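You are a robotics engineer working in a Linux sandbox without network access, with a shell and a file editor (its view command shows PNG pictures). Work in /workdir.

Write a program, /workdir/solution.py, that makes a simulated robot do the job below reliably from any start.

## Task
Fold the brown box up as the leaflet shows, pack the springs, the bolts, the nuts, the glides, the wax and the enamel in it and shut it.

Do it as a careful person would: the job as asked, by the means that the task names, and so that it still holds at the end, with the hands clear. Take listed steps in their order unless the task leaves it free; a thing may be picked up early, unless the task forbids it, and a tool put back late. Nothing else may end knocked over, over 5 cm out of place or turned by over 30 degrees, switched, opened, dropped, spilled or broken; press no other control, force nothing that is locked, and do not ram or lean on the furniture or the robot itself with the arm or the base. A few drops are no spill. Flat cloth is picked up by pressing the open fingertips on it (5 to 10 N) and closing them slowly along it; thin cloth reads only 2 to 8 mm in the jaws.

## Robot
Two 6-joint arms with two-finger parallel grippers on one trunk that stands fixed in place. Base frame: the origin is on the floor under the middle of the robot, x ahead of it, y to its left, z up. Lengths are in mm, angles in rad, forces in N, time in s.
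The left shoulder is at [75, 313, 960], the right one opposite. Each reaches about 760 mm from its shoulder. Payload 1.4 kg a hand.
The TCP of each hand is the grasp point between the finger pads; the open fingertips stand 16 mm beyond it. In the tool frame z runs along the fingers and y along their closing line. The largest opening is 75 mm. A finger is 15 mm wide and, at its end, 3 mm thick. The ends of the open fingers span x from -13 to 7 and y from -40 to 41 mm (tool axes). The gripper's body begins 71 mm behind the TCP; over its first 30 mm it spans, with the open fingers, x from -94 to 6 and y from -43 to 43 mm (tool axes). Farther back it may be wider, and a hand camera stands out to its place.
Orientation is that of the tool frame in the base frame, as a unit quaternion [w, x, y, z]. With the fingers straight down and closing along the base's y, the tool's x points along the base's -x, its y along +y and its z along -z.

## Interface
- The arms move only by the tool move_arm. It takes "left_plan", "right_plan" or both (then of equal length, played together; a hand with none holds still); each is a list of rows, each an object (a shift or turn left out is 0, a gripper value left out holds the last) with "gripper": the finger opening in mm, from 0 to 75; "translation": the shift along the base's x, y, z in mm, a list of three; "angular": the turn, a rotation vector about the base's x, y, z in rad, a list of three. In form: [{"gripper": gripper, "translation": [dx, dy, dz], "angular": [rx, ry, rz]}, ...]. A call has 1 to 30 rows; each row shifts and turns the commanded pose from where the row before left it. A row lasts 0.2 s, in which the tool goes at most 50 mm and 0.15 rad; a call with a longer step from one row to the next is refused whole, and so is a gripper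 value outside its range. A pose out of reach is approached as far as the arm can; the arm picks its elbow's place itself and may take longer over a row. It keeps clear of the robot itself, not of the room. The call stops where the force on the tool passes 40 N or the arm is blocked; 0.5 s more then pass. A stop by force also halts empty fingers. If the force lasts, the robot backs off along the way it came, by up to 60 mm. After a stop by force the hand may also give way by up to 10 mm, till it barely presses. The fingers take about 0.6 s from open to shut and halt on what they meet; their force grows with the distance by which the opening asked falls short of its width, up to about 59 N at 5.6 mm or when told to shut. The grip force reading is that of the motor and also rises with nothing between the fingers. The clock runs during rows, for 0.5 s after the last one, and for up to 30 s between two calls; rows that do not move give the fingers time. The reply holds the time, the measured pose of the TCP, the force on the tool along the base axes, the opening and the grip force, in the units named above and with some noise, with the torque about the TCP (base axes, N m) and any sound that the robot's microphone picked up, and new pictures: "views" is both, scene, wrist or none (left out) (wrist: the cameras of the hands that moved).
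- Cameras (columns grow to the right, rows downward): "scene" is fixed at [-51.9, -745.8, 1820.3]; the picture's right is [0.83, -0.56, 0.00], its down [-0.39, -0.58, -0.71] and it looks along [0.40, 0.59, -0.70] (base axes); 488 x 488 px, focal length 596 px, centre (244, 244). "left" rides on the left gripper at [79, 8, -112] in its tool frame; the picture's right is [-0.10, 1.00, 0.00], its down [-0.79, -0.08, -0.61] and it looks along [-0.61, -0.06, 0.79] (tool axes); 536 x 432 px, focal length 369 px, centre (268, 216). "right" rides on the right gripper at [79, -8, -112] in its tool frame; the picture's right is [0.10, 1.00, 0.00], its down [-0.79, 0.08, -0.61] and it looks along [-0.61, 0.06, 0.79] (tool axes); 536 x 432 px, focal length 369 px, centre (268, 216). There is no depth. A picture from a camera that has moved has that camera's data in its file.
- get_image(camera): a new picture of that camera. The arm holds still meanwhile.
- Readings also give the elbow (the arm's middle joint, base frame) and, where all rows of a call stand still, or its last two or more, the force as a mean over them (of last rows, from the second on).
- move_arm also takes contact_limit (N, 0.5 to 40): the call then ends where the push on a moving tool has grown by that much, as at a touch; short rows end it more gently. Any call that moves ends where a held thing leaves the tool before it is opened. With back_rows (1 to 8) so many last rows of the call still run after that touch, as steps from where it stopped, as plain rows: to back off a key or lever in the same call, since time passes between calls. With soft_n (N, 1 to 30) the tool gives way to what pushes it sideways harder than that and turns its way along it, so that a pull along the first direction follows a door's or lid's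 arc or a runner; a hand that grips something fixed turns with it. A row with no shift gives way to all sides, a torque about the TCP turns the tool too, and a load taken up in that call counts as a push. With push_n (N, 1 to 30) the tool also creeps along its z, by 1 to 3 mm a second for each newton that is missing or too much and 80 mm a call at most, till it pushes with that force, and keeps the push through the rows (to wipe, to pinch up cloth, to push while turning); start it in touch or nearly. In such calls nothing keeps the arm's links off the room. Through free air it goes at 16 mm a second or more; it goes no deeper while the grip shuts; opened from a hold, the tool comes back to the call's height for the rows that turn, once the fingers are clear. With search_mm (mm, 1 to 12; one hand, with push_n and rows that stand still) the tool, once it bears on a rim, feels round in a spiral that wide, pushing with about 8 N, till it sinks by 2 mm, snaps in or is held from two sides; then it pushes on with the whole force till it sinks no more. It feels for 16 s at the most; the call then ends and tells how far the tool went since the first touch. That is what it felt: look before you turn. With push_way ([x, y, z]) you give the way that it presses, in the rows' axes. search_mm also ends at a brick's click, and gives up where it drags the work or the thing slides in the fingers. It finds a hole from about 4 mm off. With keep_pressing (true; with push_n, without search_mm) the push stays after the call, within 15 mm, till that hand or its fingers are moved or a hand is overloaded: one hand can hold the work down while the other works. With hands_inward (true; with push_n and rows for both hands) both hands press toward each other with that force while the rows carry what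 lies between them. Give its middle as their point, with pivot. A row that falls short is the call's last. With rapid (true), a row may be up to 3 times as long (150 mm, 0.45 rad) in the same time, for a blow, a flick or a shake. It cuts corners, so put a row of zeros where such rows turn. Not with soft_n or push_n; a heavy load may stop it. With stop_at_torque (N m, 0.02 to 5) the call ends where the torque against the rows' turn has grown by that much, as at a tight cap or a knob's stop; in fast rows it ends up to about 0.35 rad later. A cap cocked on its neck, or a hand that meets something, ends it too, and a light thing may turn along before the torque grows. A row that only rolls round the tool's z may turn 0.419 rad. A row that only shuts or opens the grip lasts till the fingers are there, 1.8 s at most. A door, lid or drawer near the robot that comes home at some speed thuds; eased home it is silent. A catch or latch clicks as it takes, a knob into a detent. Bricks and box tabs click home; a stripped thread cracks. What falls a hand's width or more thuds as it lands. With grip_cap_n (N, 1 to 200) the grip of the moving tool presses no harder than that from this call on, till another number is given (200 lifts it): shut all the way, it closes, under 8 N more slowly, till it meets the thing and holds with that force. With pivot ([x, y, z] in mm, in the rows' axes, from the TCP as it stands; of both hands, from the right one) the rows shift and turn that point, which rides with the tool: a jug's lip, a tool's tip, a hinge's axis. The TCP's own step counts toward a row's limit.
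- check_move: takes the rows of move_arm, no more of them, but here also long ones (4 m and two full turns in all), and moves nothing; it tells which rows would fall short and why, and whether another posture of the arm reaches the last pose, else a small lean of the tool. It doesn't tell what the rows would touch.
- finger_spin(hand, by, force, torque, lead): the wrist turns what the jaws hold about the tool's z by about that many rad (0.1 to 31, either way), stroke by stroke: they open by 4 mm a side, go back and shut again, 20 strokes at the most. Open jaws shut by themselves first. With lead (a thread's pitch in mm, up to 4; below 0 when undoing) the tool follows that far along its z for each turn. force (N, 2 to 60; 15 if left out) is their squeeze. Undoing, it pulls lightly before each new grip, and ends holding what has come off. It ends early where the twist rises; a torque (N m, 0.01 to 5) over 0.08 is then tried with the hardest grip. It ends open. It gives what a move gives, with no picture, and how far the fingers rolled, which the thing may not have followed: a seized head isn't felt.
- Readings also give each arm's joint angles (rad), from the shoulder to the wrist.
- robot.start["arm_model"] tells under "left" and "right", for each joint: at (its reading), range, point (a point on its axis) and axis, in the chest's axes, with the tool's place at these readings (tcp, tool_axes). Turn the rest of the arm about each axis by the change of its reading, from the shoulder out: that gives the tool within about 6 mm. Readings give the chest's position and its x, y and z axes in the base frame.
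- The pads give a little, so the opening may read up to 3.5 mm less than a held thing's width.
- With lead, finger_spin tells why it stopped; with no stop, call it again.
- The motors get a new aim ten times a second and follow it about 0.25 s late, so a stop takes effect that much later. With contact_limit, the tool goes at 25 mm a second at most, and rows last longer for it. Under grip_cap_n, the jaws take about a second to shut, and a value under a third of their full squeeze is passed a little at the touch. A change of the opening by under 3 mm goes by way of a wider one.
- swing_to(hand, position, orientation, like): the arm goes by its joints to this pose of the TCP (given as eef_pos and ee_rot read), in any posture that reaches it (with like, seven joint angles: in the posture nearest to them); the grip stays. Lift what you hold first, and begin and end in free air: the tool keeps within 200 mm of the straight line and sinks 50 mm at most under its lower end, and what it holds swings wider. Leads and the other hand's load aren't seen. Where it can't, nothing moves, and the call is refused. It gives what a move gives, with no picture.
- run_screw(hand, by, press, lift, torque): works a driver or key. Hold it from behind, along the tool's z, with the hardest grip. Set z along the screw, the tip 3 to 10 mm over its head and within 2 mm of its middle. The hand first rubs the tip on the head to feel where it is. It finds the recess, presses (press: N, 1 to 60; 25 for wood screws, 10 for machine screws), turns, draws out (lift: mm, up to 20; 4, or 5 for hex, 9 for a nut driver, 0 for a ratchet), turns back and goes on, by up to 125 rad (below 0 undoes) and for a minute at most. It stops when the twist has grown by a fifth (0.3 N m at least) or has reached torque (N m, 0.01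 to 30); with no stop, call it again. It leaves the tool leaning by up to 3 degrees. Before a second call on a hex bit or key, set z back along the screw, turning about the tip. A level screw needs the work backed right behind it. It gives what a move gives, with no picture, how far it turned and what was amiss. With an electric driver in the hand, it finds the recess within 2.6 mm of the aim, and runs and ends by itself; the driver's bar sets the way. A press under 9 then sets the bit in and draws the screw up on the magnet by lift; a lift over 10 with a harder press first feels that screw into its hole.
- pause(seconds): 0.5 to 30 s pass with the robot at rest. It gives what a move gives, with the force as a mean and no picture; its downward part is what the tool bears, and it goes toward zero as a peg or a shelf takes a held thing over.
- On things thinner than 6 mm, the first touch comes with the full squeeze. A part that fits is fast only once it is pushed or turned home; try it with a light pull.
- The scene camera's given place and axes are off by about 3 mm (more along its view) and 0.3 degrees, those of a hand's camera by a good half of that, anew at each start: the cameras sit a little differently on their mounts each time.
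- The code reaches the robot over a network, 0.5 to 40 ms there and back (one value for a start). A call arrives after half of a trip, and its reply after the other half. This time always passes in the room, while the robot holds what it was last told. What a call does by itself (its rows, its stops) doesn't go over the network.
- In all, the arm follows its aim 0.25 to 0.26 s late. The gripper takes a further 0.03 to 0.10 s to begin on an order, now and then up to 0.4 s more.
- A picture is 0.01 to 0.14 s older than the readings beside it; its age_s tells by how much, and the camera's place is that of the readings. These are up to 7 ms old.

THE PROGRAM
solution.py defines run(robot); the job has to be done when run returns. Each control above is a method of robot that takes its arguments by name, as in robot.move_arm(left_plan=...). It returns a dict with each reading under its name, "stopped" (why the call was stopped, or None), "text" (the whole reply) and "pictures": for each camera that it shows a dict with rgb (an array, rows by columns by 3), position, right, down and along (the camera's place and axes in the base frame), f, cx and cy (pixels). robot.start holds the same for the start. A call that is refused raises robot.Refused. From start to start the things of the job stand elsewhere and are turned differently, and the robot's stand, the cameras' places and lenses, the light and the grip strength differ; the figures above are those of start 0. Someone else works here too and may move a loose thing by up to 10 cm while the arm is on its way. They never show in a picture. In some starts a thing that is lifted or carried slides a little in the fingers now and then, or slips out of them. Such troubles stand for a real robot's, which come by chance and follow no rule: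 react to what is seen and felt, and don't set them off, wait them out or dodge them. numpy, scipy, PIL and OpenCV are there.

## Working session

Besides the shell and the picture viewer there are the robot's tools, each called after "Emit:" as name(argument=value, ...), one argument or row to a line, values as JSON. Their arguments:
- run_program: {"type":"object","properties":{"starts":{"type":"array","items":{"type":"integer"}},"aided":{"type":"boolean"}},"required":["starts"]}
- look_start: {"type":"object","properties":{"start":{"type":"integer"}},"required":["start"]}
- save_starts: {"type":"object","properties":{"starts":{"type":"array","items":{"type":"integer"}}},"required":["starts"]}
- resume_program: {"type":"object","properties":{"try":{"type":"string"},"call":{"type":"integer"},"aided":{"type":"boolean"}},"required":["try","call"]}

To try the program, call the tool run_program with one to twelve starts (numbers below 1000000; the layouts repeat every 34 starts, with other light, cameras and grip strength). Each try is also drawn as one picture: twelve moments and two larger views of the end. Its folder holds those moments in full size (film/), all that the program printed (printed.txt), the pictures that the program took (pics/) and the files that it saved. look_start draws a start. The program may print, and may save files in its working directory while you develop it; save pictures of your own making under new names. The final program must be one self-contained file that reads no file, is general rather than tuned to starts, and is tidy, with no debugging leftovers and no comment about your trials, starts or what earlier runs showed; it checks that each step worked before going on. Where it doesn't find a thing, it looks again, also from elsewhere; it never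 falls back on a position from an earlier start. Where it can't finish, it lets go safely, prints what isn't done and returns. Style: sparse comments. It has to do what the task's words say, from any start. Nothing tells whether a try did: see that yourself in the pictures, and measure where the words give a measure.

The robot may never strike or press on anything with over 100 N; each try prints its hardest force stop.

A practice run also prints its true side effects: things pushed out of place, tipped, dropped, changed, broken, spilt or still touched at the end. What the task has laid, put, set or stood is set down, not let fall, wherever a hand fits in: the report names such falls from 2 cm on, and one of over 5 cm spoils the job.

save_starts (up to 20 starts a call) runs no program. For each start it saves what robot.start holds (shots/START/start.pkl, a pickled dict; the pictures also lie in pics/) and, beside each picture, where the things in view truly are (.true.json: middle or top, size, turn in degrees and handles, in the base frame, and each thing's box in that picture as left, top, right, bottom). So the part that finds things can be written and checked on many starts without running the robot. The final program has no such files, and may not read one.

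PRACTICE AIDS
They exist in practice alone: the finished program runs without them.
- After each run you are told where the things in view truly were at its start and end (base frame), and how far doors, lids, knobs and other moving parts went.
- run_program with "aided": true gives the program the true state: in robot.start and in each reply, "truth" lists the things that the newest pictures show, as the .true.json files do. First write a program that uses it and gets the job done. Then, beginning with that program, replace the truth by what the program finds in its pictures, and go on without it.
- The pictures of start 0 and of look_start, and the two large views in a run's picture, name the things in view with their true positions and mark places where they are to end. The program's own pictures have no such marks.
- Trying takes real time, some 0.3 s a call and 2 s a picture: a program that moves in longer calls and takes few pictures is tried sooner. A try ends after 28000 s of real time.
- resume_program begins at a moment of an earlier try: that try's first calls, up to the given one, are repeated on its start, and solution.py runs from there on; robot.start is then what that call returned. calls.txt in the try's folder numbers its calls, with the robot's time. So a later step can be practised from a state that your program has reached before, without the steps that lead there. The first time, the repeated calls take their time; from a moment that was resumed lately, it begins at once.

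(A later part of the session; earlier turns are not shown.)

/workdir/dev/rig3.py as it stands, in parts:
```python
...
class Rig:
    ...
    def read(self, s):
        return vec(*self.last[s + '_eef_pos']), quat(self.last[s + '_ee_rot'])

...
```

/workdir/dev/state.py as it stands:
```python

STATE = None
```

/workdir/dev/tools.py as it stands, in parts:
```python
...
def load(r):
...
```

```bash
cd /workdir/dev; cat > t39.py <<'EOF'
import sys,re,glob
from tools import load
TN={'near': 'right side', 'far': 'left side','nF':'right front ear','fF':'left front ear','nB':'right back ear','fB':'left back ear'}
for d in sorted(glob.glob(f'/workdir/runs/{sys.argv[1]}_start*')):
    L=open(d+'/out.txt').read().split('\n')
    st={l.split()[1]:int(l.split()[2]) for l in L if l.startswith('== ')}
    H={k:[] for k in TN}
    for n,name,kw,o in load(d.split('/')[-1]):
        if n>st.get('front',1e9)+8: break
        for t in o.get('truth',[]) or []:
            for k,v in TN.items():
                if t['name']=='brown box '+v and (not H[k] or abs(H[k][-1][1]-t['now'])>1.5): H[k].append((n,t['now']))
    print(d[14:],'ears at',st.get('ears'),'|',' | '.join(k+' '+' '.join(f'{v:.0f}@{n}' if n>st.get('ears',0) else f'{v:.0f}' for n,v in H[k][1:]) for k in ('near','far')))
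EOF
python3 t39.py 056; python3 t39.py 055
```

```text
056_start0 ears at 147 | near 2 13 25 36 18 32 46 61 82 91 100 105 119 132 138 141 84 94@175 84@177 86@190 81@191 78@198 72@200 | far 7 12 27 12 24 36 50 65 84 99 109 117 132 135 81 84@155 79@156 77@158
056_start10 ears at 128 | near 8 20 32 13 26 39 52 68 82 94 101 114 128 134 137 139 84 89@150 81@151 87@166 80@167 92@203 84@206 92@221 84@224 | far 7 17 30 15 26 40 54 71 85 101 110 118 134 136 82 89@136 78@137 87@184 77@185 92@194 82@197 92@212 82@215
056_start12 ears at 140 | near 11 22 34 17 28 40 52 64 74 88 100 105 112 121 135 80 84@161 77@162 82@176 77@177 90@217 81@220 89@237 81@240 | far 8 18 32 16 18 30 43 58 72 86 100 113 119 126 134 80 82@147 76@148 79@193 76@194 92@206 80@209 92@228 80@231
056_start13 ears at 170 | near 8 19 31 14 26 39 53 64 86 102 106 114 127 136 137 139 83 96 104 102 104 112 121 133 138 135 83 85@193 79@194 83@251 79@252 92@289 84@292 92@309 84@312 | far 5 15 28 14 25 40 51 68 83 98 111 119 133 135 81 88@178 77@179 82@268 77@269 92@280 81@283 92@300 81@303
056_start15 ears at 144 | near 10 20 4 16 28 41 21 36 52 54 64 74 85 99 108 119 134 136 81 85@171 78@172 82@185 78@186 92@226 82@229 92@248 82@251 | far 8 14 24 9 22 27 36 45 54 64 74 83 96 129 133 134 138 82 91@154 79@155 77@157 92@215 83@218 92@237 83@240
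056_start16 ears at 271 | near 8 20 29 13 25 38 54 71 84 96 105 117 130 135 138 141 142 144 86 89@300 82@301 84@316 81@317 92@357 86@360 | far 7 16 30 14 27 40 54 71 82 92 100 111 115 117 121 72 97 105 114 118 121 124 127 76 77 76 101 108 106 108 114 119 122 126 128 76 102 106 104 108 112 114 115 76 84@281 74@282 83@334 72@335 82@344 76@345 92@347 76@350 78@365 76@366 92@367 76@370
056_start17 ears at 203 | near 12 22 33 16 32 16 30 46 21 38 52 62 69 75 82 90 120 131 135 137 139 83 92@230 80@231 77@233 79@249 76@251 92@286 83@289 92@295 83@298 | far 10 20 32 16 28 43 58 77 83 92 101 105 120 134 136 140 145 147 146 88 90@213 85@214 83@216 88@264 85@265 82@267 92@276 88@279
056_start3 ears at 188 | near 9 22 34 16 29 44 58 68 76 84 96 106 121 132 137 138 140 84 87@214 81@215 85@230 80@231 92@272 84@275 92@294 84@297 | far 8 18 30 15 30 37 52 64 80 95 111 125 127 134 136 81 79@198 77@248 90@257 82@258 92@260 82@263 92@281 82@282 92@284 82@287
056_start4 ears at 157 | near 9 20 33 15 27 43 56 73 88 95 105 116 129 136 138 140 84 88@182 81@183 92@236 85@239 | far 8 18 31 15 25 40 55 70 86 98 110 121 134 136 82 78@167 87@214 79@215 76@217 92@226 82@229 92@247 82@250
056_start5 ears at 139 | near 9 22 32 16 28 42 61 72 79 88 99 109 119 130 135 81 78@165 82@181 78@182 90@222 82@225 91@241 82@244 | far 6 16 28 14 16 25 33 47 62 77 92 102 115 130 135 81 87@148 76@149 91@212 81@215 92@232 81@235
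056_start7 ears at 134 | near 9 18 30 12 25 39 53 72 86 101 113 122 134 136 138 140 84 92@156 80@157 92@171 81@172 78@174 92@215 84@218 92@234 84@237 | far 8 18 29 14 25 38 52 66 81 100 102 113 126 134 136 81 90@141 78@142 76@144 87@188 77@189 92@204 82@207 92@225 82@228
056_start9 ears at 262 | near 11 22 7 17 30 40 21 32 45 60 76 92 100 108 118 131 136 138 83 85@290 79@291 82@309 78@310 90@352 83@355 90@374 83@377 | far 9 19 32 16 18 29 42 56 72 85 99 114 119 124 132 134 80 99 109 115 118 122 126 128 130 80 85@271 77@272 80@338 92@341 81@344 92@363 81@366
055_start1 ears at 140 | near 9 22 34 15 27 43 54 65 74 96 112 124 134 137 139 141 143 145 146 87 84@164 83@183 92@209 88@212 | far 8 18 30 15 26 28 47 51 62 84 105 118 126 137 142 151 159 95 92@148 90@152
055_start11 ears at 128 | near 9 19 31 14 26 47 54 59 65 71 79 106 127 137 143 149 159 158 154 93 82@153 89@174 86@178 92@191 87@196 92@217 | far 6 18 31 15 25 35 27 40 54 71 97 105 118 134 139 146 158 160 96
055_start14 ears at 131 | near 9 19 30 14 27 44 56 68 88 102 112 124 135 141 145 147 150 152 91 80@170 123@174 118@175 115@176 109@177 100@180 91@181 117@193 113@194 109@195 103@196 98@199 91@200 93@211 91@218 | far 8 15 29 14 16 27 74 87 102 119 126 135 141 144 146 148 153 159 94 92@156 90@160
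055_start17 ears at 144 | near 11 21 32 16 29 65 66 70 74 78 83 92 122 136 140 144 146 148 150 154 159 94 82@170 93@191 90@192 83@205 90@209 | far 8 19 32 16 26 48 63 80 91 101 105 117 132 135 137 140 142 144 147 88 86@154 84@160 87@226 84@230 92@239 88@242
055_start18 ears at 147 | near 2 11 20 32 16 29 37 46 55 60 68 100 116 130 138 145 152 157 155 92 86@172 80@173 82@174 84@175 89@176 80@190 92@194 90@195 87@198 84@203 86@205 82@206 67@207 75@218 63@221 74@231 | far 6 15 29 15 26 60 74 97 115 119 134 139 142 147 151 156 93 82@155 122@211 93@212
055_start19 ears at 149 | near 7 19 31 11 25 52 69 81 93 101 106 117 132 135 138 141 142 144 87 84@174 89@192 86@193 83@196 92@233 87@236 | far 7 16 30 15 25 45 50 28 30 58 64 68 71 77 85 96 136 142 144 148 152 159 158 94 92@156 90@160 92@222 90@223
055_start2 ears at 182 | near 8 19 30 15 27 44 60 78 94 101 107 119 133 141 147 152 156 154 152 91 88@207 86@211 81@221 92@225 89@227 86@229 | far 6 16 30 15 21 31 40 20 28 36 45 24 27 40 64 83 100 114 118 125 134 141 144 147 150 160 95 92@254
055_start3 ears at None | near  | far 
055_start6 ears at 143 | near 9 22 34 17 28 39 50 27 40 57 75 90 102 108 114 124 135 140 144 148 150 152 92 113@170 119@172 90@174 88@185 85@200 82@201 92@203 90@205 86@207 | far 8 18 30 15 24 32 42 22 26 36 50 62 77 96 109 117 128 135 138 144 147 150 158 95 85@247
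055_start7 ears at None | near 9@36 20@37 33@38 15@40 16@72 28@73 60@74 81@75 95@76 106@77 116@78 127@79 136@80 140@81 143@82 145@83 147@85 142@89 135@90 122@92 90@93 87@94 | far 7@56 18@57 29@58 14@60
055_start8 ears at 148 | near 10 22 32 14 26 40 54 68 85 98 108 120 130 136 142 146 148 151 153 155 153 92 89@172 87@176 85@187 81@188 86@189 92@191 87@192 | far 8 19 32 15 28 64 85 104 115 120 138 142 145 147 89 83@161 86@208 84@212 92@220 89@223
055_start9 ears at 227 | near 2 12 25 36 18 30 47 62 81 100 104 112 127 135 141 146 149 153 92 89@269 87@277 92@291 90@293 86@295 | far 8 0 11 0 2 0 8 16 28 12 16 25 73 89 111 124 122 139 142 148 160 158 94 136@238 94@243 92@253 88@257
```

```bash
cd /workdir/dev; awk '/^== /{on=($2=="sides")} on' ../runs/056_start16/out.txt | awk '/plan far/{c++} c>=2' | sed -E "s/'//g; s/ +/ /g; s/\[ /[/g; s/moved \[[^]]*\] //" | cut -c1-170 | head -64
```

```text
 plan far left room 13.3 place -60 z [7.8 -11.9 -55.2] x [-0. -1. 0.2] hold [-48.4 60. 3. ] [14. 4.8 -55.1] [0.2 -1. -0. ]
120 look 177 0.89 err [1. -0.2] -0.3 tilt 0 {} OFF {near back ear: -0/-8.8} NEW {}
126 27 now 61 extra [0. 0. 0.] lead 0 l at [145.7 60.9 19.4] err [-3.9 0.9 -5. ] [0. 0. 0.1] push [-6.4 1.7 3.4]
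127 41 now 56 extra [0.6 -0.1 0. ] lead 0 l at [139.8 61.1 30.1] err [-2.8 1.1 -5.2] [0.1 -0.2 0. ] push [-5.9 1.6 3.5]
128 55 now 61 extra [1. -0.3 0. ] lead 0 l at [132.4 60.7 40.3] err [-0.8 0.7 -3.9] [0.1 -0.2 -0.2] push [-5.1 1. 2.8]
129 69 now 80 extra [1.1 -0.4 0. ] lead 0 l at [115.9 61.7 46.3] err [-6.1 1.7 -4.3] [0.1 0.2 -0.2] push [-4.9 0.9 2.5]
130 83 now 89 extra [2. -0.7 0. ] lead 0 l at [106.9 61.2 49.2] err [-2.6 1.2 -4.8] [0.1 -0.3 0.1] push [-3.9 1.2 3.7]
131 97 now 100 extra [2.4 -0.8 0. ] lead 0 l at [96.5 61.7 49.7] err [0. 1.7 -4.7] [0. -1.1 0.4] push [-3.8 1.3 3.8]
132 111 now 105 extra [2.4 -1.1 0. ] lead 0 l at [95.1 59.7 40.7] err [7.4 -0.3 -1. ] [-0.4 -2.5 0.5] push [-3.8 0.9 2.4]
133 119 now 116 extra [1.3 -1. 0. ] lead 0 l at [85.2 59.1 38.4] err [2.9 -0.9 -0.2] [-0.4 -1.5 0.1] push [-3.6 0.4 0.6]
134 129 now 119 extra [1.3 -1. 0. ] lead 2 l at [84.5 57.9 35.4] err [7.8 -2.1 3. ] [-0.7 -2.2 0.3] push [-3. -0.2 -1.9]
135 133 now 123 extra [1.3 -1. 0. ] lead 7 l at [84.3 57.9 30.4] err [10.9 -2.1 3.3] [-0.9 -3.2 0.3] push [-3.2 0.1 -1.9]
136 137 now 132 extra [1.3 -1. 0. ] lead 12 l at [81.4 57.9 26.4] err [11.7 -2.1 4.1] [-1.4 -3.8 0.8] push [-3.6 0.3 -2.5]
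137 143 now 130 extra [1.3 -1. 0. ] lead 14 l at [84.7 56.6 23.8] err [17.6 -3.4 6. ] [-1.6 -4.5 0.8] push [-3.2 0.1 -3.3]
138 143 now 130 extra [1.3 -1. 0. ] lead 14 l at [84.9 56.6 23.8] err [17.8 -3.4 6.1] [-1.6 -4.5 0.8] push [-3.2 0.1 -3.3]
139 143 now 130 extra [1.3 -1. 0. ] lead 14 l at [84.9 56.6 23.7] err [17.8 -3.4 5.9] [-1.6 -4.5 0.8] push [-3.2 0.1 -3.2]
140 143 now 130 extra [1.3 -1. 0. ] lead 14 l at [84.9 56.6 23.7] err [17.8 -3.4 5.9] [-1.6 -4.5 0.8] push [-3.2 0.1 -3.2]
141 143 now 130 extra [1.3 -1. 0. ] lead 14 l at [84.9 56.5 23.6] err [17.8 -3.5 5.8] [-1.6 -4.5 0.8] push [-3.2 0.2 -3. ]
142 143 now 130 extra [1.3 -1. 0. ] lead 14 l at [85.1 56.5 23.7] err [18. -3.5 5.9] [-1.6 -4.6 0.8] push [-3.2 0.2 -3. ]
143 143 now 130 extra [1.3 -1. 0. ] lead 14 l at [85.1 56.5 23.5] err [18. -3.5 5.8] [-1.6 -4.4 0.7] push [-3.3 0.3 -2.9]
144 143 now 130 extra [1.3 -1. 0. ] lead 14 l at [85.1 56.5 23.5] err [18. -3.5 5.8] [-1.6 -4.4 0.7] push [-3.3 0.3 -2.9]
145 143 now 130 extra [1.3 -1. 0. ] lead 14 l at [85.1 56.4 23.5] err [18. -3.6 5.8] [-1.6 -4.5 0.7] push [-3.3 0.3 -2.8]
146 143 now 131 extra [1.3 -1. 0. ] lead 14 l at [84.9 56.5 23.2] err [17.8 -3.5 5.5] [-1.6 -4.4 0.7] push [-3.5 0.5 -2.4]
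147 143 now 130 extra [1.3 -1. 0. ] lead 14 l at [85.1 56.5 23.3] err [18. -3.5 5.5] [-1.6 -4.4 0.7] push [-3.4 0.4 -2.4]
148 143 now 130 extra [1.3 -1. 0. ] lead 14 l at [85.1 56.5 23.3] err [18. -3.5 5.5] [-1.6 -4.4 0.7] push [-3.4 0.4 -2.4]
149 143 now 130 extra [1.3 -1. 0. ] lead 14 l at [85.1 56.5 23.3] err [18. -3.5 5.5] [-1.6 -4.4 0.7] push [-3.4 0.4 -2.4]
150 peek far {far: 121.8}
152 look 162 0.83 err [1.5 0.7] -0.0 tilt 0 {far: 72/72.0 s5, far front ear: 1/-0.0 s1, far back ear: -0/0.1 s1} OFF {near back ear: -0/-8.8} NEW {}
 plan far left room 12.3 place -30 z [0. -23.2 -52.1] x [0. -0.9 0.4] hold [-48.4 30. 3. ] [14. -4.6 -55.1] [-0.8 0.6 -0.2]
159 look 135 0.85 err [1.7 0.7] 0.1 tilt 0 {} OFF {near back ear: -0/-8.8} NEW {}
165 86 now 112 extra [0. 0. 0.] lead 0 l at [87.7 31.4 48.1] err [-19.3 1.4 -6.2] [0.2 3.6 -0.6] push [-1.9 1.7 2.1]
166 100 now 111 extra [2.9 -0.2 0. ] lead 0 l at [88. 31.8 47.6] err [-6.1 1.8 -6.5] [0. 0. 0.1] push [-1.9 2.3 2.7]
167 114 now 110 extra [3.8 -0.5 0. ] lead 0 l at [93. 29.2 35.6] err [5.4 -0.8 -1.4] [-0.7 -2.4 0.1] push [-1.6 1.5 0.4]
168 124 now 121 extra [3. -0.4 0. ] lead 0 l at [84.9 29.3 32.2] err [3.1 -0.7 -1.9] [-0.6 -2. 0.4] push [-2.1 1.9 0.1]
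169 134 now 126 extra [3. -0.4 0. ] lead 1 l at [83.3 29.3 29.3] err [7.5 -0.7 -0.3] [-1. -2.9 0.6] push [-2.3 1.5 -1.1]
170 140 now 130 extra [3. -0.4 0. ] lead 5 l at [82.9 28.8 26.2] err [11.7 -1.2 1.7] [-1.3 -3.5 1. ] push [-2.4 1. -2.5]
171 144 now 133 extra [3. -0.4 0. ] lead 10 l at [83.5 28.6 22.8] err [15.5 -1.4 3.2] [-0.9 -4.5 1.1] push [-2.5 1. -2.3]
172 146 now 142 extra [3. -0.4 0. ] lead 14 l at [83. 28.8 18. ] err [16.7 -1.2 2.1] [-1.1 -5. 1.2] push [-2.8 1.6 -1.8]
173 146 now 142 extra [3. -0.4 0. ] lead 14 l at [82.8 28.9 17.9] err [16.5 -1.1 1.9] [-1.1 -5. 1.2] push [-2.9 1.7 -1.7]
174 146 now 143 extra [3. -0.4 0. ] lead 14 l at [82.8 28.9 17.7] err [16.4 -1.1 1.8] [-1.1 -4.9 1.2] push [-2.9 1.7 -1.7]
175 146 now 143 extra [3. -0.4 0. ] lead 14 l at [82.8 28.9 17.7] err [16.4 -1.1 1.8] [-1.1 -4.9 1.2] push [-2.9 1.7 -1.7]
176 146 now 143 extra [3. -0.4 0. ] lead 14 l at [82.7 28.9 17.6] err [16.4 -1.1 1.7] [-1.1 -4.9 1.2] push [-2.9 1.8 -1.6]
178 146 now 143 extra [3. -0.4 0. ] lead 14 l at [82.7 28.9 17.5] err [16.4 -1.1 1.5] [-1.1 -4.9 1.2] push [-2.9 1.8 -1.5]
180 146 now 143 extra [3. -0.4 0. ] lead 14 l at [83. 28.5 17.6] err [16.7 -1.5 1.7] [-1.1 -5. 1.2] push [-2.9 2. -1.3]
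181 146 now 143 extra [3. -0.4 0. ] lead 14 l at [83.1 28.4 17.6] err [16.7 -1.6 1.7] [-1.1 -5. 1.2] push [-2.9 2.1 -1.2]
182 146 now 143 extra [3. -0.4 0. ] lead 14 l at [83. 28.4 17.6] err [16.7 -1.6 1.7] [-1.2 -5. 1.2] push [-2.9 2.1 -1.2]
184 146 now 143 extra [3. -0.4 0. ] lead 14 l at [82.8 28.5 17.3] err [16.5 -1.5 1.4] [-1.2 -4.9 1.2] push [-3. 2.2 -1. ]
186 146 now 145 extra [3. -0.4 0. ] lead 14 l at [82.3 28.6 16.8] err [15.9 -1.4 0.8] [-1.2 -4.8 1.2] push [-3.1 2.4 -0.7]
187 peek far {far: 127.5}
189 look 115 0.87 err [1.5 0.5] 0.0 tilt 0 {far: 75/75.6 s4, far front ear: 0/-0.0 s0, far back ear: -0/0.1 s1} OFF {near back ear: -0/-8.7} NEW {}
 plan far left room 11.1 place 0 z [0. -23.2 -52.1] x [0. -0.9 0.4] hold [-48.4 0. 3. ] [13.8 -5.2 -55.1] [-0.7 0.6 -0.2]
196 look 102 0.81 err [1.6 0.6] 0.1 tilt 0 {} OFF {near back ear: -0/-8.7} NEW {}
202 89 now 120 extra [0. 0. 0.] lead 0 l at [84.4 2.1 44.6] err [-19.9 2.1 -9.9] [0. 3.4 -0.6] push [-2.4 3.2 3.5]
203 103 now 112 extra [3. -0.3 0. ] lead 0 l at [90. 1.2 35.6] err [-4.7 1.2 -3.4] [-0.4 -0.5 -0. ] push [-1.6 1.4 0.8]
204 117 now 113 extra [3.7 -0.5 0. ] lead 0 l at [89.3 -1.3 36.8] err [3.5 -1.3 0.5] [-0.7 -1.7 0.2] push [-1.1 1. -0.7]
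205 127 now 121 extra [3.7 -0.5 0. ] lead 2 l at [84.8 -0.2 32.7] err [5.8 -0.2 0.5] [-0.9 -2.4 0.4] push [-1.3 0.6 -1.8]
206 135 now 127 extra [3.7 -0.5 0. ] lead 5 l at [83.2 -0.1 28.5] err [9.7 -0.1 1.2] [-0.8 -3.4 0.9] push [-1.9 0.9 -1.7]
207 141 now 133 extra [3.7 -0.5 0. ] lead 9 l at [82.3 0.1 24.4] err [12.8 0.1 2.4] [-0.6 -4.4 1.2] push [-2. 0.8 -1.9]
208 147 now 143 extra [3.7 -0.5 0. ] lead 13 l at [82.2 -0.5 18.2] err [15.9 -0.5 2.2] [-0.8 -5.1 1.6] push [-2.6 1.8 -1. ]
209 149 now 141 extra [3.7 -0.5 0. ] lead 14 l at [84.3 -1.4 17.2] err [18.7 -1.4 3.2] [-0.9 -5.4 1.6] push [-2.3 1.7 -1.1]
210 149 now 141 extra [3.7 -0.5 0. ] lead 14 l at [84.3 -1.4 17.2] err [18.7 -1.4 3.2] [-0.9 -5.4 1.6] push [-2.3 1.7 -1.1]
211 149 now 142 extra [3.7 -0.5 0. ] lead 14 l at [84.3 -1.4 17.1] err [18.7 -1.4 3. ] [-0.9 -5.4 1.6] push [-2.3 1.7 -1.1]
212 149 now 142 extra [3.7 -0.5 0. ] lead 14 l at [84.3 -1.5 17.1] err [18.7 -1.5 3.1] [-0.9 -5.4 1.6] push [-2.3 1.8 -1. ]
213 149 now 142 extra [3.7 -0.5 0. ] lead 14 l at [84.3 -1.5 17.1] err [18.7 -1.5 3.1] [-0.8 -5.3 1.6] push [-2.3 1.8 -1. ]
```

```bash
cd /workdir/dev; wc -l kin.py state.py rig3.py box.py see.py items.py eyes.py plan.py bench.py pack.py fold.py debug.py main_dev.py harness.py; cat b.sh; cat main_dev.py
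```

```text
    82 kin.py
     2 state.py
   217 rig3.py
   128 box.py
   312 see.py
   189 items.py
    79 eyes.py
    92 plan.py
   163 bench.py
   399 pack.py
   618 fold.py
    50 debug.py
    27 main_dev.py
    57 harness.py
  2415 total
#!/bin/bash
cd /workdir/dev; python3 mkstate.py "$@"; ./build.sh kin.py state.py rig3.py box.py see.py items.py eyes.py plan.py bench.py pack.py fold.py debug.py main_dev.py harness.py


def run(robot):
    import time
    job = Folder(robot)
    begin(job)
    job.survey()
    for name, item in job.loose.items():
        if not item:
            with suppress(Trouble):
                job.locate(name)
        report_item(job, name, job.loose[name], 'survey')
    stages = [('sides', job.fold_sides), ('ears', job.fold_ears), ('front', job.fold_front), ('fill', job.fill), ('wings', job.fold_lid_flaps), ('lid', job.close)]
    for label, step in stages:
        print('==', label, robot.n, round(job.rig.last['time']), 'cpu', round(time.process_time()), time.strftime('%H:%M:%S'))
        try:
            step()
        except Exception as e:
            import traceback
            print('!!', label, e if isinstance(e, Trouble) else traceback.format_exc())
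            with suppress(Trouble):
                job.withdraw()
            if label in ('sides', 'front'):
                break
    job.withdraw()
    peek(job, 'left', 'end')
    print('== end', robot.n, round(job.rig.last['time']), 'cpu', round(time.process_time()), time.strftime('%H:%M:%S'))
```

```bash
cd /workdir/dev; sed -n 1,420p fold.py
```

```text
ACROSS, ON_LID = (150, 125, 100), (100, 125)
# flap: how far from its crease the blank is held, the angle it is bent to, and the least angle it should then keep
BENDS = {'far': (ACROSS, 143, 78), 'near': (ACROSS, 143, 78), 'far wing': (ON_LID, 156, 87), 'near wing': (ON_LID, 156, 87), 'flap': (ON_LID, 130, 65)}
EARS = ('far front ear', 'near back ear', 'near front ear', 'far back ear')
Y = vec(0, 1, 0)


def lowest_corner(R):
    return -6 * np.clip(R[2, 0] * 8, -1, 1)


def ranges(name):
    """Guesses at how work on a flap may have left it: creases with the angles that they can have."""
    if name in ('back', 'lid'):
        return [{'lid': (deg, deg), 'back': (deg // 2, 96)} for deg in (0, 18, 36, 54)] + [{'back': (89, 89), 'lid': (40, 98)}]
    if name == 'front':
        return [{'top': (top, top), 'inner': (inner, inner), 'front': (top // 2, 96)} for top, inner in ((0, 0), (20, 10), (50, 15), (50, 40), (70, 60), (85, 95))]
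    return [{name: (-50 * (name in EARS), 124), **{ear: (-46, 10) for ear in EARS if PARTS[ear][0] == name}}]


def places_on(name):
    """Where along a flap's edge a finger can work."""
    return (0, -25, 25) if name == 'front' else (0, -20, 20, -38, 38) if 'wing' in name else (0, -30, 30, -60, 60)


class Folder(Packer):
    """Folds the blank with one hand while the other holds it down."""

    def hold(self, s, w):
        self.park(OTHER[s])
        self.travel(s, w, grip_cap_n=10)
        self.rig.reach(s, w.slack().by(UP * 8), tol=2, step=25)
        self.rig.go({s: [w.slack(), w]}, step=6, rot=.04, rest=2)

    def unhold(self, s, w):
        self.park(OTHER[s])
        self.rig.go({s: [w.slack(), w.slack().by(UP * 15)]}, step=8, rot=.05)

    def inspect(self, name):
        """Takes a fresh look at a flap with the nearer hand."""
        spot = vec(0, 130, 40) if name in ('back', 'lid') else vec(*crease(self.angle, name)[0][:2], 25)
        s = 'left' if (self.rig.F @ spot + self.rig.o)[1] > 0 else 'right'
        guesses = [{other: limits for other, limits in guess.items() if other == name or other not in EARS or self.angle[other] < 30} for guess in ranges(name)]
        with suppress(Trouble):
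            self.look_at(s, spot, 0, 15, (-35, 0, 150))
            return self.look(s, *guesses)
        self.seek_box()
        self.look_at(s, spot, 30, 15, (-35, 0, 150))
        return self.look(s, *guesses)

    def confirm(self, s, name, held):
        """Sees how a flap stands after it was bent, from a better place too if the picture leaves doubt."""
        seen = self.look(s, *ranges(name))
        self.unhold(OTHER[s], held)
        if seen.support[name] < 2.2:
            self.inspect(name)

    def attempt(self, step, name, *args):
        """Carries out a step on a flap; if it breaks off, frees the hands and sees how the flap stands."""
        try:
            step(name, *args)
        except Trouble as why:
            print(f'{name}: {why}')
            self.withdraw()
            self.inspect(name)

    def lean_on(self, s, ways, held, **kw):
        """Moves the working hand while the holding hand takes up half of its sideways push."""
        hands = {s: ways, OTHER[s]: [held.but(force=held.force - w.force * (.5, .5, 0)) for w in ways]}
        for _ in range(6):
            if self.rig.go(hands, **{'step': 6, 'rot': .05, **kw}):
                return
            if not self.rig.slipped:
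                break
            hands = {side: path[-1:] for side, path in hands.items()}
        raise Trouble('a hand was stopped')

    def trace(self, s, way, marks, held, cap=8, bear=8):
        """Follows a path against the card, adding the sideways push that it takes and riding up over what bears too hard."""
        rig, extra, lift = self.rig, vec(0, 0, 0), 0
        for a, b in zip(marks, marks[1:]):
            ways = [way(k).by(UP * lift) for k in np.linspace(a, b, 3)[1:]]
            self.lean_on(s, [w.but(force=w.force + extra) for w in ways], held, step=4, rest=1)
            w = ways[-1]
            rig.show(f'{b:.2f} extra {extra} lift {lift:.1f}', s)  #D
            lag = (w.p - rig.here(s, w.at, True).p) * (1, 1, 0)
            if np.linalg.norm(lag) > 22:
                raise Trouble('the card does not give')
            total = w.force + extra + .15 * lag
            extra = total * min(1, cap / np.hypot(*total[:2]).clip(.1)) ** vec(1, 1, 0) - w.force
            lift = max(0, lift + (-rig.push(s, w.at)[2] - bear) / 3)
        return w

    def plan_flap(self, name, make, marks, tilts, depths, force, shapes, skip):
        """The working hand, its way for each fold angle and the holding hand's way.

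        make(place, R, tilt) gives the ways on offer; tilts has the cost of each tilt."""
        H, u, _ = crease(self.angle, name)
        axis, placed = np.cross(u, UP), {deg: self.shape(**{name: deg}) for deg in marks}

        def options():
            for s, place, facing, lean, tilt in product(SIGN, places_on(name), (1, -1), (0, -12, 12, -24, 24), tilts):
                way = make(place, swivel(u, lean) @ aim(-UP, axis * facing), tilt)
                path = [(way(deg), placed[deg]) for deg in marks] + [(way(marks[0], 0).by(UP * 100), placed[marks[0]])]
                yield abs(lean) / 6 + tilts[tilt] + abs(place) / 40 + 4 * self.tried.count((name, len(marks), s, place)), s, path, (place, way)

        def spots(payload):
            for depth, across in product(depths, (0, -30, 30, -60, 60)):
                if abs(across - payload[0]) <= 45:
                    yield abs(across - payload[0]) / 8, tuple(np.round(H - u * depth + axis * across + UP * 1.5, 1))
        room, s, (place, way), held = self.planner().pair(options(), spots, [placed[marks[k]] for k in shapes], force, skip=skip)
        print('  plan', name, s, f'room {room:.1f} place', place, 'z', way(0).R[:, 2] * 57, 'x', way(0).R[:, 0], 'hold', held.p, held.R[:, 2] * 57, held.R[:, 0])  #D
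        self.tried.append((name, len(marks), s, place))
        return s, way, held

    def pressed_to(self, s, name):
        """The angle to which the closed hand, where it now is, holds a flap."""
        H, u, n = crease(self.angle, name)
        w = self.rig.here(s, loaded=True)
        P = np.r_[SKIN, SKIN * (1, -1, 1)] @ w.R.T + w.tcp() - H
        r = np.hypot(P @ u, P @ n)
        return np.degrees(np.arctan2(P @ n, P @ u) + 1.5 / r)[r < span(name) + 1].max(initial=0)

    def raise_edge(self, name, depths, top=32, force=8):
        """Lifts a flat flap by its cut edge. The finger leans ahead of the card, or the edge would slip off its tip."""
        rig, (H, u, _) = self.rig, crease(self.angle, name)
        axis = np.cross(u, UP)
        L, ahead, end = (109.5, 2, 'inner') if name == 'front' else (span(name), -5, name)

        def make(place, R0, tilt):
            def way(deg, f=force, down=0, bite=2.5):
                edge = H + axis * place + swivel(axis, deg) @ (L * u + 1.5 * UP)
                at = (lowest_corner(R0), -np.sign(R0[:, 1] @ u) * (2.5 + .21 * bite), 16 - bite)
                return Way(edge, swivel(axis, max(tilt, deg + ahead)) @ R0, 0, -u * f - UP * down, at)
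            return way
        s, way, held = self.plan_flap(name, make, (0, top), {6: 0, 12: 2, 18: 7, 24: 14}, depths, 20, (0,), [name, 'top', 'inner'])
        self.hold(OTHER[s], held)
        self.travel(s, way(0).by(u * 7), grip_cap_n=10)
        self.look(s)
        for push in (force, force + 1.5, force + 3):
            Q, t = self.shape()[end]
            bite = np.clip((Q @ (H + L * u + 1.5 * UP) + t)[2] - .5, 2.5, 9)
            start = np.degrees(np.arcsin((bite - 2.5) / L))
            rig.reach(s, way(start, 0, 0, bite).by(u * 7 + UP * 6), step=20)
            self.lean_on(s, [way(start, 0, down, bite).by(u * 6) for down in (0, 3)], held, step=3, rest=2)
            rig.show('down', s)  #D
            self.lean_on(s, [way(start, push + 1, 3, bite)], held, rest=3)
            rig.show('push', s)  #D
            stages = np.linspace(start, top, 4)
            for a, deg in zip(stages, stages[1:]):
                self.lean_on(s, [way(k, push, 0, bite) for k in ((a + deg) / 2, deg)], held, step=3, rot=.03, rest=2)
                rig.show(f'{deg:.0f}', s)  #D
                if (rig.here(s, rig.goal[s].at, True).p - way(deg).p) @ u < -12:
                    self.lean_on(s, [way(deg, 0).by(UP * 15), way(deg, 0).by(UP * 15 + u * 14)], held)
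                    self.look(s)
                    break
            else:
                rig.wait(8)
                back = [way(deg * k, f * push, 0, bite) for k, f in ((.8, .6), (.6, .3), (.45, 0))]
                self.lean_on(s, back + [back[-1].by(u * 12), back[-1].by(u * 14 + UP * 25)], held, step=5, rot=.04)
                self.angle[name] = 11 if name == 'front' else 15
                self.look(s, {name: (9, 21)})
                self.angle[name] = max(self.angle[name], 9)
                break
        self.unhold(OTHER[s], held)

    def fold_over(self, name, depths, final):
        """Pushes a raised flap up and over, far enough for it to spring back to upright."""
        rig, (H, u, _) = self.rig, crease(self.angle, name)
        axis, L, start = np.cross(u, UP), span(name), self.angle[name]
        bite = min(15, L * np.sin(np.radians(start)) - 1.5)

        def make(place, R0, tilt):
            x, face, flat = lowest_corner(R0), -np.sign(R0[:, 1] @ u), 102 + tilt

            def way(deg, f=1):
                Q, R = swivel(axis, deg), swivel(axis, tilt) @ R0
                force = f * np.interp(deg, (70, 100, 150), (5, 3.5, 3)) * (Q @ UP if deg > 90 else -u)
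                if deg > flat:
                    return Way(H + axis * place + Q @ ((L - np.interp(deg - flat, (5, 30), (bite, 15))) * u - 1.5 * UP), R, 0, force, (x, face * 3, 16))
                return Way(H + axis * place + Q @ (L * u - 1.5 * UP), R, 0, force, (x, face * (3 + .21 * bite), 16 - bite))
            return way
        s, way, held = self.plan_flap(name, make, (start, 90, final), {0: 0, 8: 2.5, 16: 5.5, 24: 9}, depths, 18, (1, 2), [name])
        self.hold(OTHER[s], held)
        self.travel(s, way(start).by(u * 9), grip_cap_n=10)
        self.look(s)
        rig.reach(s, way(start, 0).by(u * 9 + UP), step=20, tol=1.5)
        self.lean_on(s, [way(start, 0), way(start)], held, rest=1)
        now, deg, lead, extra, dwell = start, start, 0, vec(0, 0, 0), [8, 4, 2, 1]
        for _ in range(24):
            was, deg = deg, np.clip(now + 14, deg, min(final, deg + (14 if deg < 115 else 10)))
            ways = [way(k + lead) for k in ((was + deg) / 2, deg)]
            self.lean_on(s, [w.but(force=w.force + extra) for w in ways], held, step=4, rest=1 + (deg > 115))
            if self.pressed_to(s, name) > final - 3:
                rig.wait(dwell.pop())
            w, now = ways[-1], self.pressed_to(s, name)
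            lag = w.p - rig.here(s, w.at, True).p
            rig.show(f'{deg:.0f} now {now:.0f} extra {extra} lead {lead:.0f}', s)  #D
            if not dwell or lag @ u > 24:
                break
            if deg > 115 and now > 105:
                lead = np.clip(lead + .5 * (deg - now), -10, 14)
            else:
                now, total = max(now, deg - 6), w.force + extra + lag * (.15, .15, 0)
                extra = total * min(1, 10 / np.hypot(*total[:2])) ** vec(1, 1, 0) - w.force
        peek(self, s, name)  #D
        clear = way(90, 0).by(u * 14)
        if lag @ u > 24:
            self.lean_on(s, [rig.here(s).by(UP * 70), clear.by(UP * 55)], held, step=10)
        else:
            self.lean_on(s, [way(k, (k - 90) / 90) for k in np.linspace(deg - 8, 90, 5)] + [clear, clear.by(UP * 55)], held, step=10)
        self.angle[name] = .62 * deg - 4
        self.confirm(s, name, held)

    def fold_ear(self, name, final):
        rig, (_, hinge, u, _) = self.rig, PARTS[name]
        m, n, start = np.sign(hinge[0]), u[1], -56
        shape_at = lru_cache(None)(lambda deg: self.shape(**{name: deg}))

        def options():
            for s, yaw, (tilt, toward) in product(SIGN, range(0, 360, 30), [(0, 0), *product((15, 30), (45, 90, 135, 180))]):
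                R = swivel(np.cross(level(toward) * (-m, -n, 0), UP), tilt) @ aim(-UP, level(yaw))

                def way(deg, f=1, R=R):
                    spot = m * np.interp(deg, (90, final), (130, 113)), hinge[1] + n * 49
                    return touching(shape_at(deg), name, spot, R, f * max(deg, 0) / 100)
                path = [(way(deg), shape_at(deg)) for deg in (final, 90, 10, start)]
                high = np.average([w.p[2] for w, _ in path], weights=(4, 2, 3, 0)) - 20
                yield high / 3.5 + tilt / 20 + 3 * self.tried.count((name, s, yaw)), s, path, (yaw, way)
        spots = [(0, (x, -n * y, 3)) for x in (0, -m * 40) for y in (0, 40)]
        room, s, (yaw, way), held = self.planner().pair(options(), lambda _: spots, [shape_at(90), shape_at(final)], 18, skip=[name], clear_of_tip=0)
        self.tried.append((name, s, yaw))
        print('  plan', name, s, f'room {room:.1f} z', way(0).R[:, 2] * 57, 'x', way(0).R[:, 0], 'contact', vec(way(10).p[2], way(90).p[2], way(final).p[2]), 'hold', held.p, held.R[:, 2] * 57, held.R[:, 0])  #D
        self.hold(OTHER[s], held)
        self.travel(s, way(start), grip_cap_n=10)
        self.look(s)
        shape_at.cache_clear()
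        rig.reach(s, way(start), step=20, tol=2)
        rig.show('pre', s)  #D
        self.lean_on(s, [way(deg) for deg in np.linspace(start, final, 16)[1:]], held, rest=2)
        rig.show('over', s)  #D
        rig.wait(12)
        peek(self, s, name)  #D
        self.lean_on(s, [way(deg, max(0, deg - 90) / 60) for deg in np.linspace(final - 10, 70, 8)] + [way(70, 0).by(UP * 70)], held, step=10)
        self.angle[name] = 87
        self.confirm(s, name, held)

    def seat_side(self, side):
        """Presses on the top edge of an ear till it stands on the floor, which brings its side wall upright."""
        rig, m = self.rig, np.sign(PARTS[side][1][0])

        def options():
            for s, (end, n), facing, tilt in product(SIGN, (('front', 1), ('back', -1)), (1, -1), (0, -15, 15)):
                name = f'{side} {end} ear'

                def way(deg, name=name, n=n, R=ry(np.radians(tilt)) @ aim(-UP, (0, facing, 0))):
                    Q, t = self.shape(**{side: deg})[name]
                    return Way(Q @ (m * 152.8, n * 122, 1.5) + t, R, 0)
                yield abs(tilt) / 5 + abs(self.angle[name] - 90) / 3, s, [(way(91), self.shape(**{side: 91}))], way
        found = self.planner().best(options())
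        if not found:
            raise Trouble('no room for the hand')
        *_, s, _, way = found[0]
        print('  plan seat', side, found[0][:4])  #D
        self.park(OTHER[s])
        self.travel(s, way(self.angle[side]), grip_cap_n=10)
        self.look(s)
        above, down = way(self.angle[side]), way(91)
        rig.reach(s, above.by(UP * 6), tol=1.5, step=20)
        rig.go({s: [above, down.but(force=(0, 0, -5))]}, step=3, rest=3)
        rig.wait(6)
        rig.show('seated', s)  #D
        peek(self, s, side)  #D
        rig.go({s: [down, down.by(UP * 15), down.by(UP * 50)]}, step=8)
        self.look(s, {side: (60, 100)})

    def roll_front(self, name):
        """Pushes the raised inner wall up and over the ears; the outer finger takes the front wall along, and the jaws shut on both."""
        rig = self.rig
        front, bend = self.angle['front'], self.angle['top'] + self.angle['inner']
        Q, t = self.shape()['inner']
        depth = min(16, (Q @ (0, 206.3, 0) + t)[2] - 4) if bend < 60 else 16
        # front wall, both top creases, tilt, opening, push along y and z
        marks = np.array([(front, bend, 10, 0, -2, 0), (front + 12, bend + 12, 18, 0, -3, 0), (55, 16, 28, 0, -2, 1), (90, 14, 30, 0, -2, 0),
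                          (91, 30, 30, 32, -3, -1), (91, 50, 32, 60, -3, -2), (91, 72, 32, 56, -2, -3), (90, 92, 28, 48, -2, -4),
                          (90, 114, 12, 44, -1, -4), (90, 134, 0, 36, -1, -3), (90, 148, -11, 32, -1, -1)], float)
        # a wall that is already bent over is taken up again with open jaws
        first, run_up = (6, 45) if bend > 60 else (0, 9)
        if not first:
            marks[:, :2] = np.clip(marks[:, :2], marks[0, :2], (91, 148))

        def shape_at(k):
            a, b = [np.interp(k, range(len(marks)), marks[:, i]) for i in (0, 1)]
            top = min(max(b / 2, b - 12), 90)
            return self.shape(front=a, top=top, inner=b - top)

        def make(place, R0):
            face = -np.sign(R0[1, 1])

            def way(k):
                _, _, tilt, grip, fy, fz = [np.interp(k, range(len(marks)), c) for c in marks.T]
                R, (Q, t) = rx(-np.radians(tilt)) @ R0, shape_at(k)['inner']
                grip = 4 * round(grip / 4)
                if np.degrees(np.arctan2(Q[2, 1], Q[1, 1])) % 360 < 102 - tilt:
                    return Way(Q @ (place, 206.3, 0) + t, R, grip, (0, fy, fz), (lowest_corner(R0), face * (grip / 2 + 3 + .21 * depth), 16 - depth))
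                return Way(Q @ (place, 206.3 - depth, -1.5) + t, R, grip, (0, fy, fz), (lowest_corner(R0), face * (grip / 2 + 1.5), 14.5))
            return way

        def options():
            for s, place, facing, lean in product(SIGN, (0, -25, 25), (1, -1), (0, -12, 12, -24, 24)):
                way = make(place, swivel(Y, lean) @ aim(-UP, (facing, 0, 0)))
                yield abs(lean) / 6 + abs(place) / 10, s, [(way(k), shape_at(k)) for k in (first, max(first, 3), 6, 10)], way
        spots = [(0, (x, y, 3)) for x in (0, -30, 30) for y in (-45, -20)]
        room, s, way, held = self.planner().pair(options(), lambda _: spots, [self.shape(front=90, top=90, inner=0)], 20, skip=['inner', 'top', 'front'])
        print('  plan roll', s, f'room {room:.1f} z', way(0).R[:, 2] * 57, 'x', way(0).R[:, 0], way(0).p, 'hold', held.p, held.R[:, 2] * 57, held.R[:, 0])  #D
        self.hold(OTHER[s], held)
        self.travel(s, way(first).by(Y * run_up), height=130, grip_cap_n=30)
        self.look(s)
        rig.reach(s, way(first).slack().by(Y * run_up), step=20, tol=1.5)
        rig.sounds.clear()
        end = self.trace(s, way, np.r_[first:6:.5, 6:10.1:.25], held)
        peek(self, s, name)  #D
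        self.lock_front(s, end.p[0], rx(np.radians(-11)) @ end.R, held)
        self.unhold(OTHER[s], held)

    def lock_front(self, s, x, upright, held):
        """Shuts the jaws on the front wall and the inner wall and presses them down till the tabs click."""
        rig = self.rig

        def astride(lean, width):
            return Way((x, 97.8, 55), rx(np.radians(lean)) @ upright, 0, at=(0, np.sign(upright[1, 1]) * width / 2, -16))
        for _ in range(3):
            self.lean_on(s, [astride(13, 28).but(grip=30)], held, rest=2)
            self.lean_on(s, [astride(13, 24)], held, rest=6, grip_cap_n=25)
            rig.show(f'shut {rig.last[s + "_grip_width"]}', s)  #D
            if rig.last[s + '_grip_width'] < 1:
                raise Trouble('the wall is not between the jaws')
            self.lean_on(s, [astride(1 + 12 * k, 9 + 15 * k) for k in np.linspace(1, 0, 9)[1:]], held, rest=2)
            rig.show(f'rolled {rig.last[s + "_grip_width"]}', s)  #D
            self.lean_on(s, [astride(1, 9)], held, rest=8, grip_cap_n=4)
            self.lean_on(s, [astride(1, 9).by(-UP * 8)], held, step=2, rest=2)
            rig.show('down', s)  #D
            peek(self, s, 'front')  #D
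            if self.locked():
                break
        free = astride(0, 9).but(grip=30)
        self.lean_on(s, [free], held, rest=3)
        self.lean_on(s, [free.by(UP * 45), free.by(UP * 70).but(grip=0)], held, step=15)
        self.angle.update(front=90, top=85, inner=95)
        self.look(s, *([] if self.locked() else ranges('front')))
        if self.angle['front'] > 80 and self.angle['inner'] > 70:
            for place in (x,) if self.locked() else (x, -45, 45):
                top = Way((place, 92.9, 56.5), upright, 0)
                rig.reach(s, top.by(UP * 6))
                self.lean_on(s, [top, top.but(force=(0, 0, -15))], held, step=2, rest=5)
                rig.show('press', s)  #D
                self.lean_on(s, [top, top.by(UP * 12)], held)

    def locked(self):
        return self.rig.sounds.count('click') >= 2

    def on_front_wall(self):
        """The left hand's press on the top of the front wall, leaning out of the lid's way."""
        def options():
            for place, facing, lean in product((0, -35, 35), (1, -1), (0, -12, 12, -24, 24)):
                R0 = ry(np.radians(lean)) @ aim(-UP, (facing, 0, 0))
                w = Way((place, 92.5, 56.6), rx(np.radians(-25)) @ R0, 0, (0, -4, -20), (lowest_corner(R0), np.sign(R0[1, 1]) * 3, 16))
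                tuck = Way((place, 80, 62), rx(np.radians(-10)) @ R0, 0)
                yield abs(lean) / 6 + abs(place) / 20, 'left', [(w, {}), (tuck, {})], (w, R0)
        found = self.planner().best(options())
        if not found:
            raise Trouble('no room for the left hand')
        *_, cloud, (w, R0) = found[0]
        return w, R0, cloud

    def best_beside(self, options, cloud, **kw):
        rated = [(min(room, (ball_gap(cloud, points) - 12) / 1.5) - cost, way) for _, room, cost, _, points, way in self.planner().best(options, **kw)]
        if not rated:
            raise Trouble('no room for the right hand')
        print('  plan beside', max(r[0] for r in rated))  #D
        return max(rated, key=lambda r: r[0])[1]

    def lift_lid(self, name, top=70):
        """Lifts the lid by a wing, far enough for it to stay off the board, while a finger on the contents keeps the box down."""
        rig, s = self.rig, 'right'

        def options():
            for facing, lean, tilt in product((1, -1), (0, -8, 8), (0, 10, 20)):
                def way(deg, grip=0, R0=ry(np.radians(lean + self.angle['near wing'] - 90)) @ aim(-UP, (0, facing, 0)), tilt=tilt):
                    Q, t = self.shape(back=deg, lid=0)['near wing']
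                    return Way(Q @ (-128, -262, 1.5) + t, rx(-np.radians(tilt * deg / top)) @ R0, grip, at=(0, 0, 8))
                yield abs(lean) / 3, s, [(way(deg), self.shape(back=deg, lid=0)) for deg in (0, top / 2, top)], way
        plans = []
        for item in self.packed.values():
            with suppress(Trouble):
                spot = (*item.c[:2], item.skin()[:, 2].max())
                room, _, way, held = self.planner(item.name).pair(options(), lambda _: [(0, spot)], [self.shape(back=top, lid=0)], 14, skip=['near wing'], clear_of_tip=20)
                plans.append((room - max(spot[1], -20) / 6 - item.tilt() / 3 - (spot[2] > 30) * 4, way, held))
        if not plans:
            raise Trouble('no room for the hands')
        score, way, held = max(plans, key=lambda plan: plan[0])
        print('  plan lift', f'room {score:.1f} z', way(top).R[:, 2] * 57, 'hold', held.p, held.R[:, 2] * 57, held.R[:, 0])  #D
        self.park(s)
        self.travel('left', held, grip_cap_n=10)
        self.look('left')
        rig.reach('left', held.slack().by(UP * 18), tol=2, step=25)
        held = held.by(UP * self.lower('left', held.slack(), 18))
        rig.go({'left': held}, rest=2)
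        rig.show('held', 'left')  #D
        self.travel(s, way(self.angle['back'], 30), grip_cap_n=8)
        self.look(s)
        w = way(self.angle['back'], 30)
        rig.reach(s, backed(w, 35), step=20, tol=2)
        rig.reach(s, w, step=10, tol=2)
        rig.go({s: w.but(grip=0)}, rest=7)
        rig.show(f'grip {rig.last[s + "_grip_width"]}', s)  #D
        if rig.last[s + '_grip_width'] > 1:
            self.lean_on(s, [way(deg) for deg in np.linspace(self.angle['back'], top, 13)[1:]], held, step=12, rot=.06, rest=2)
```

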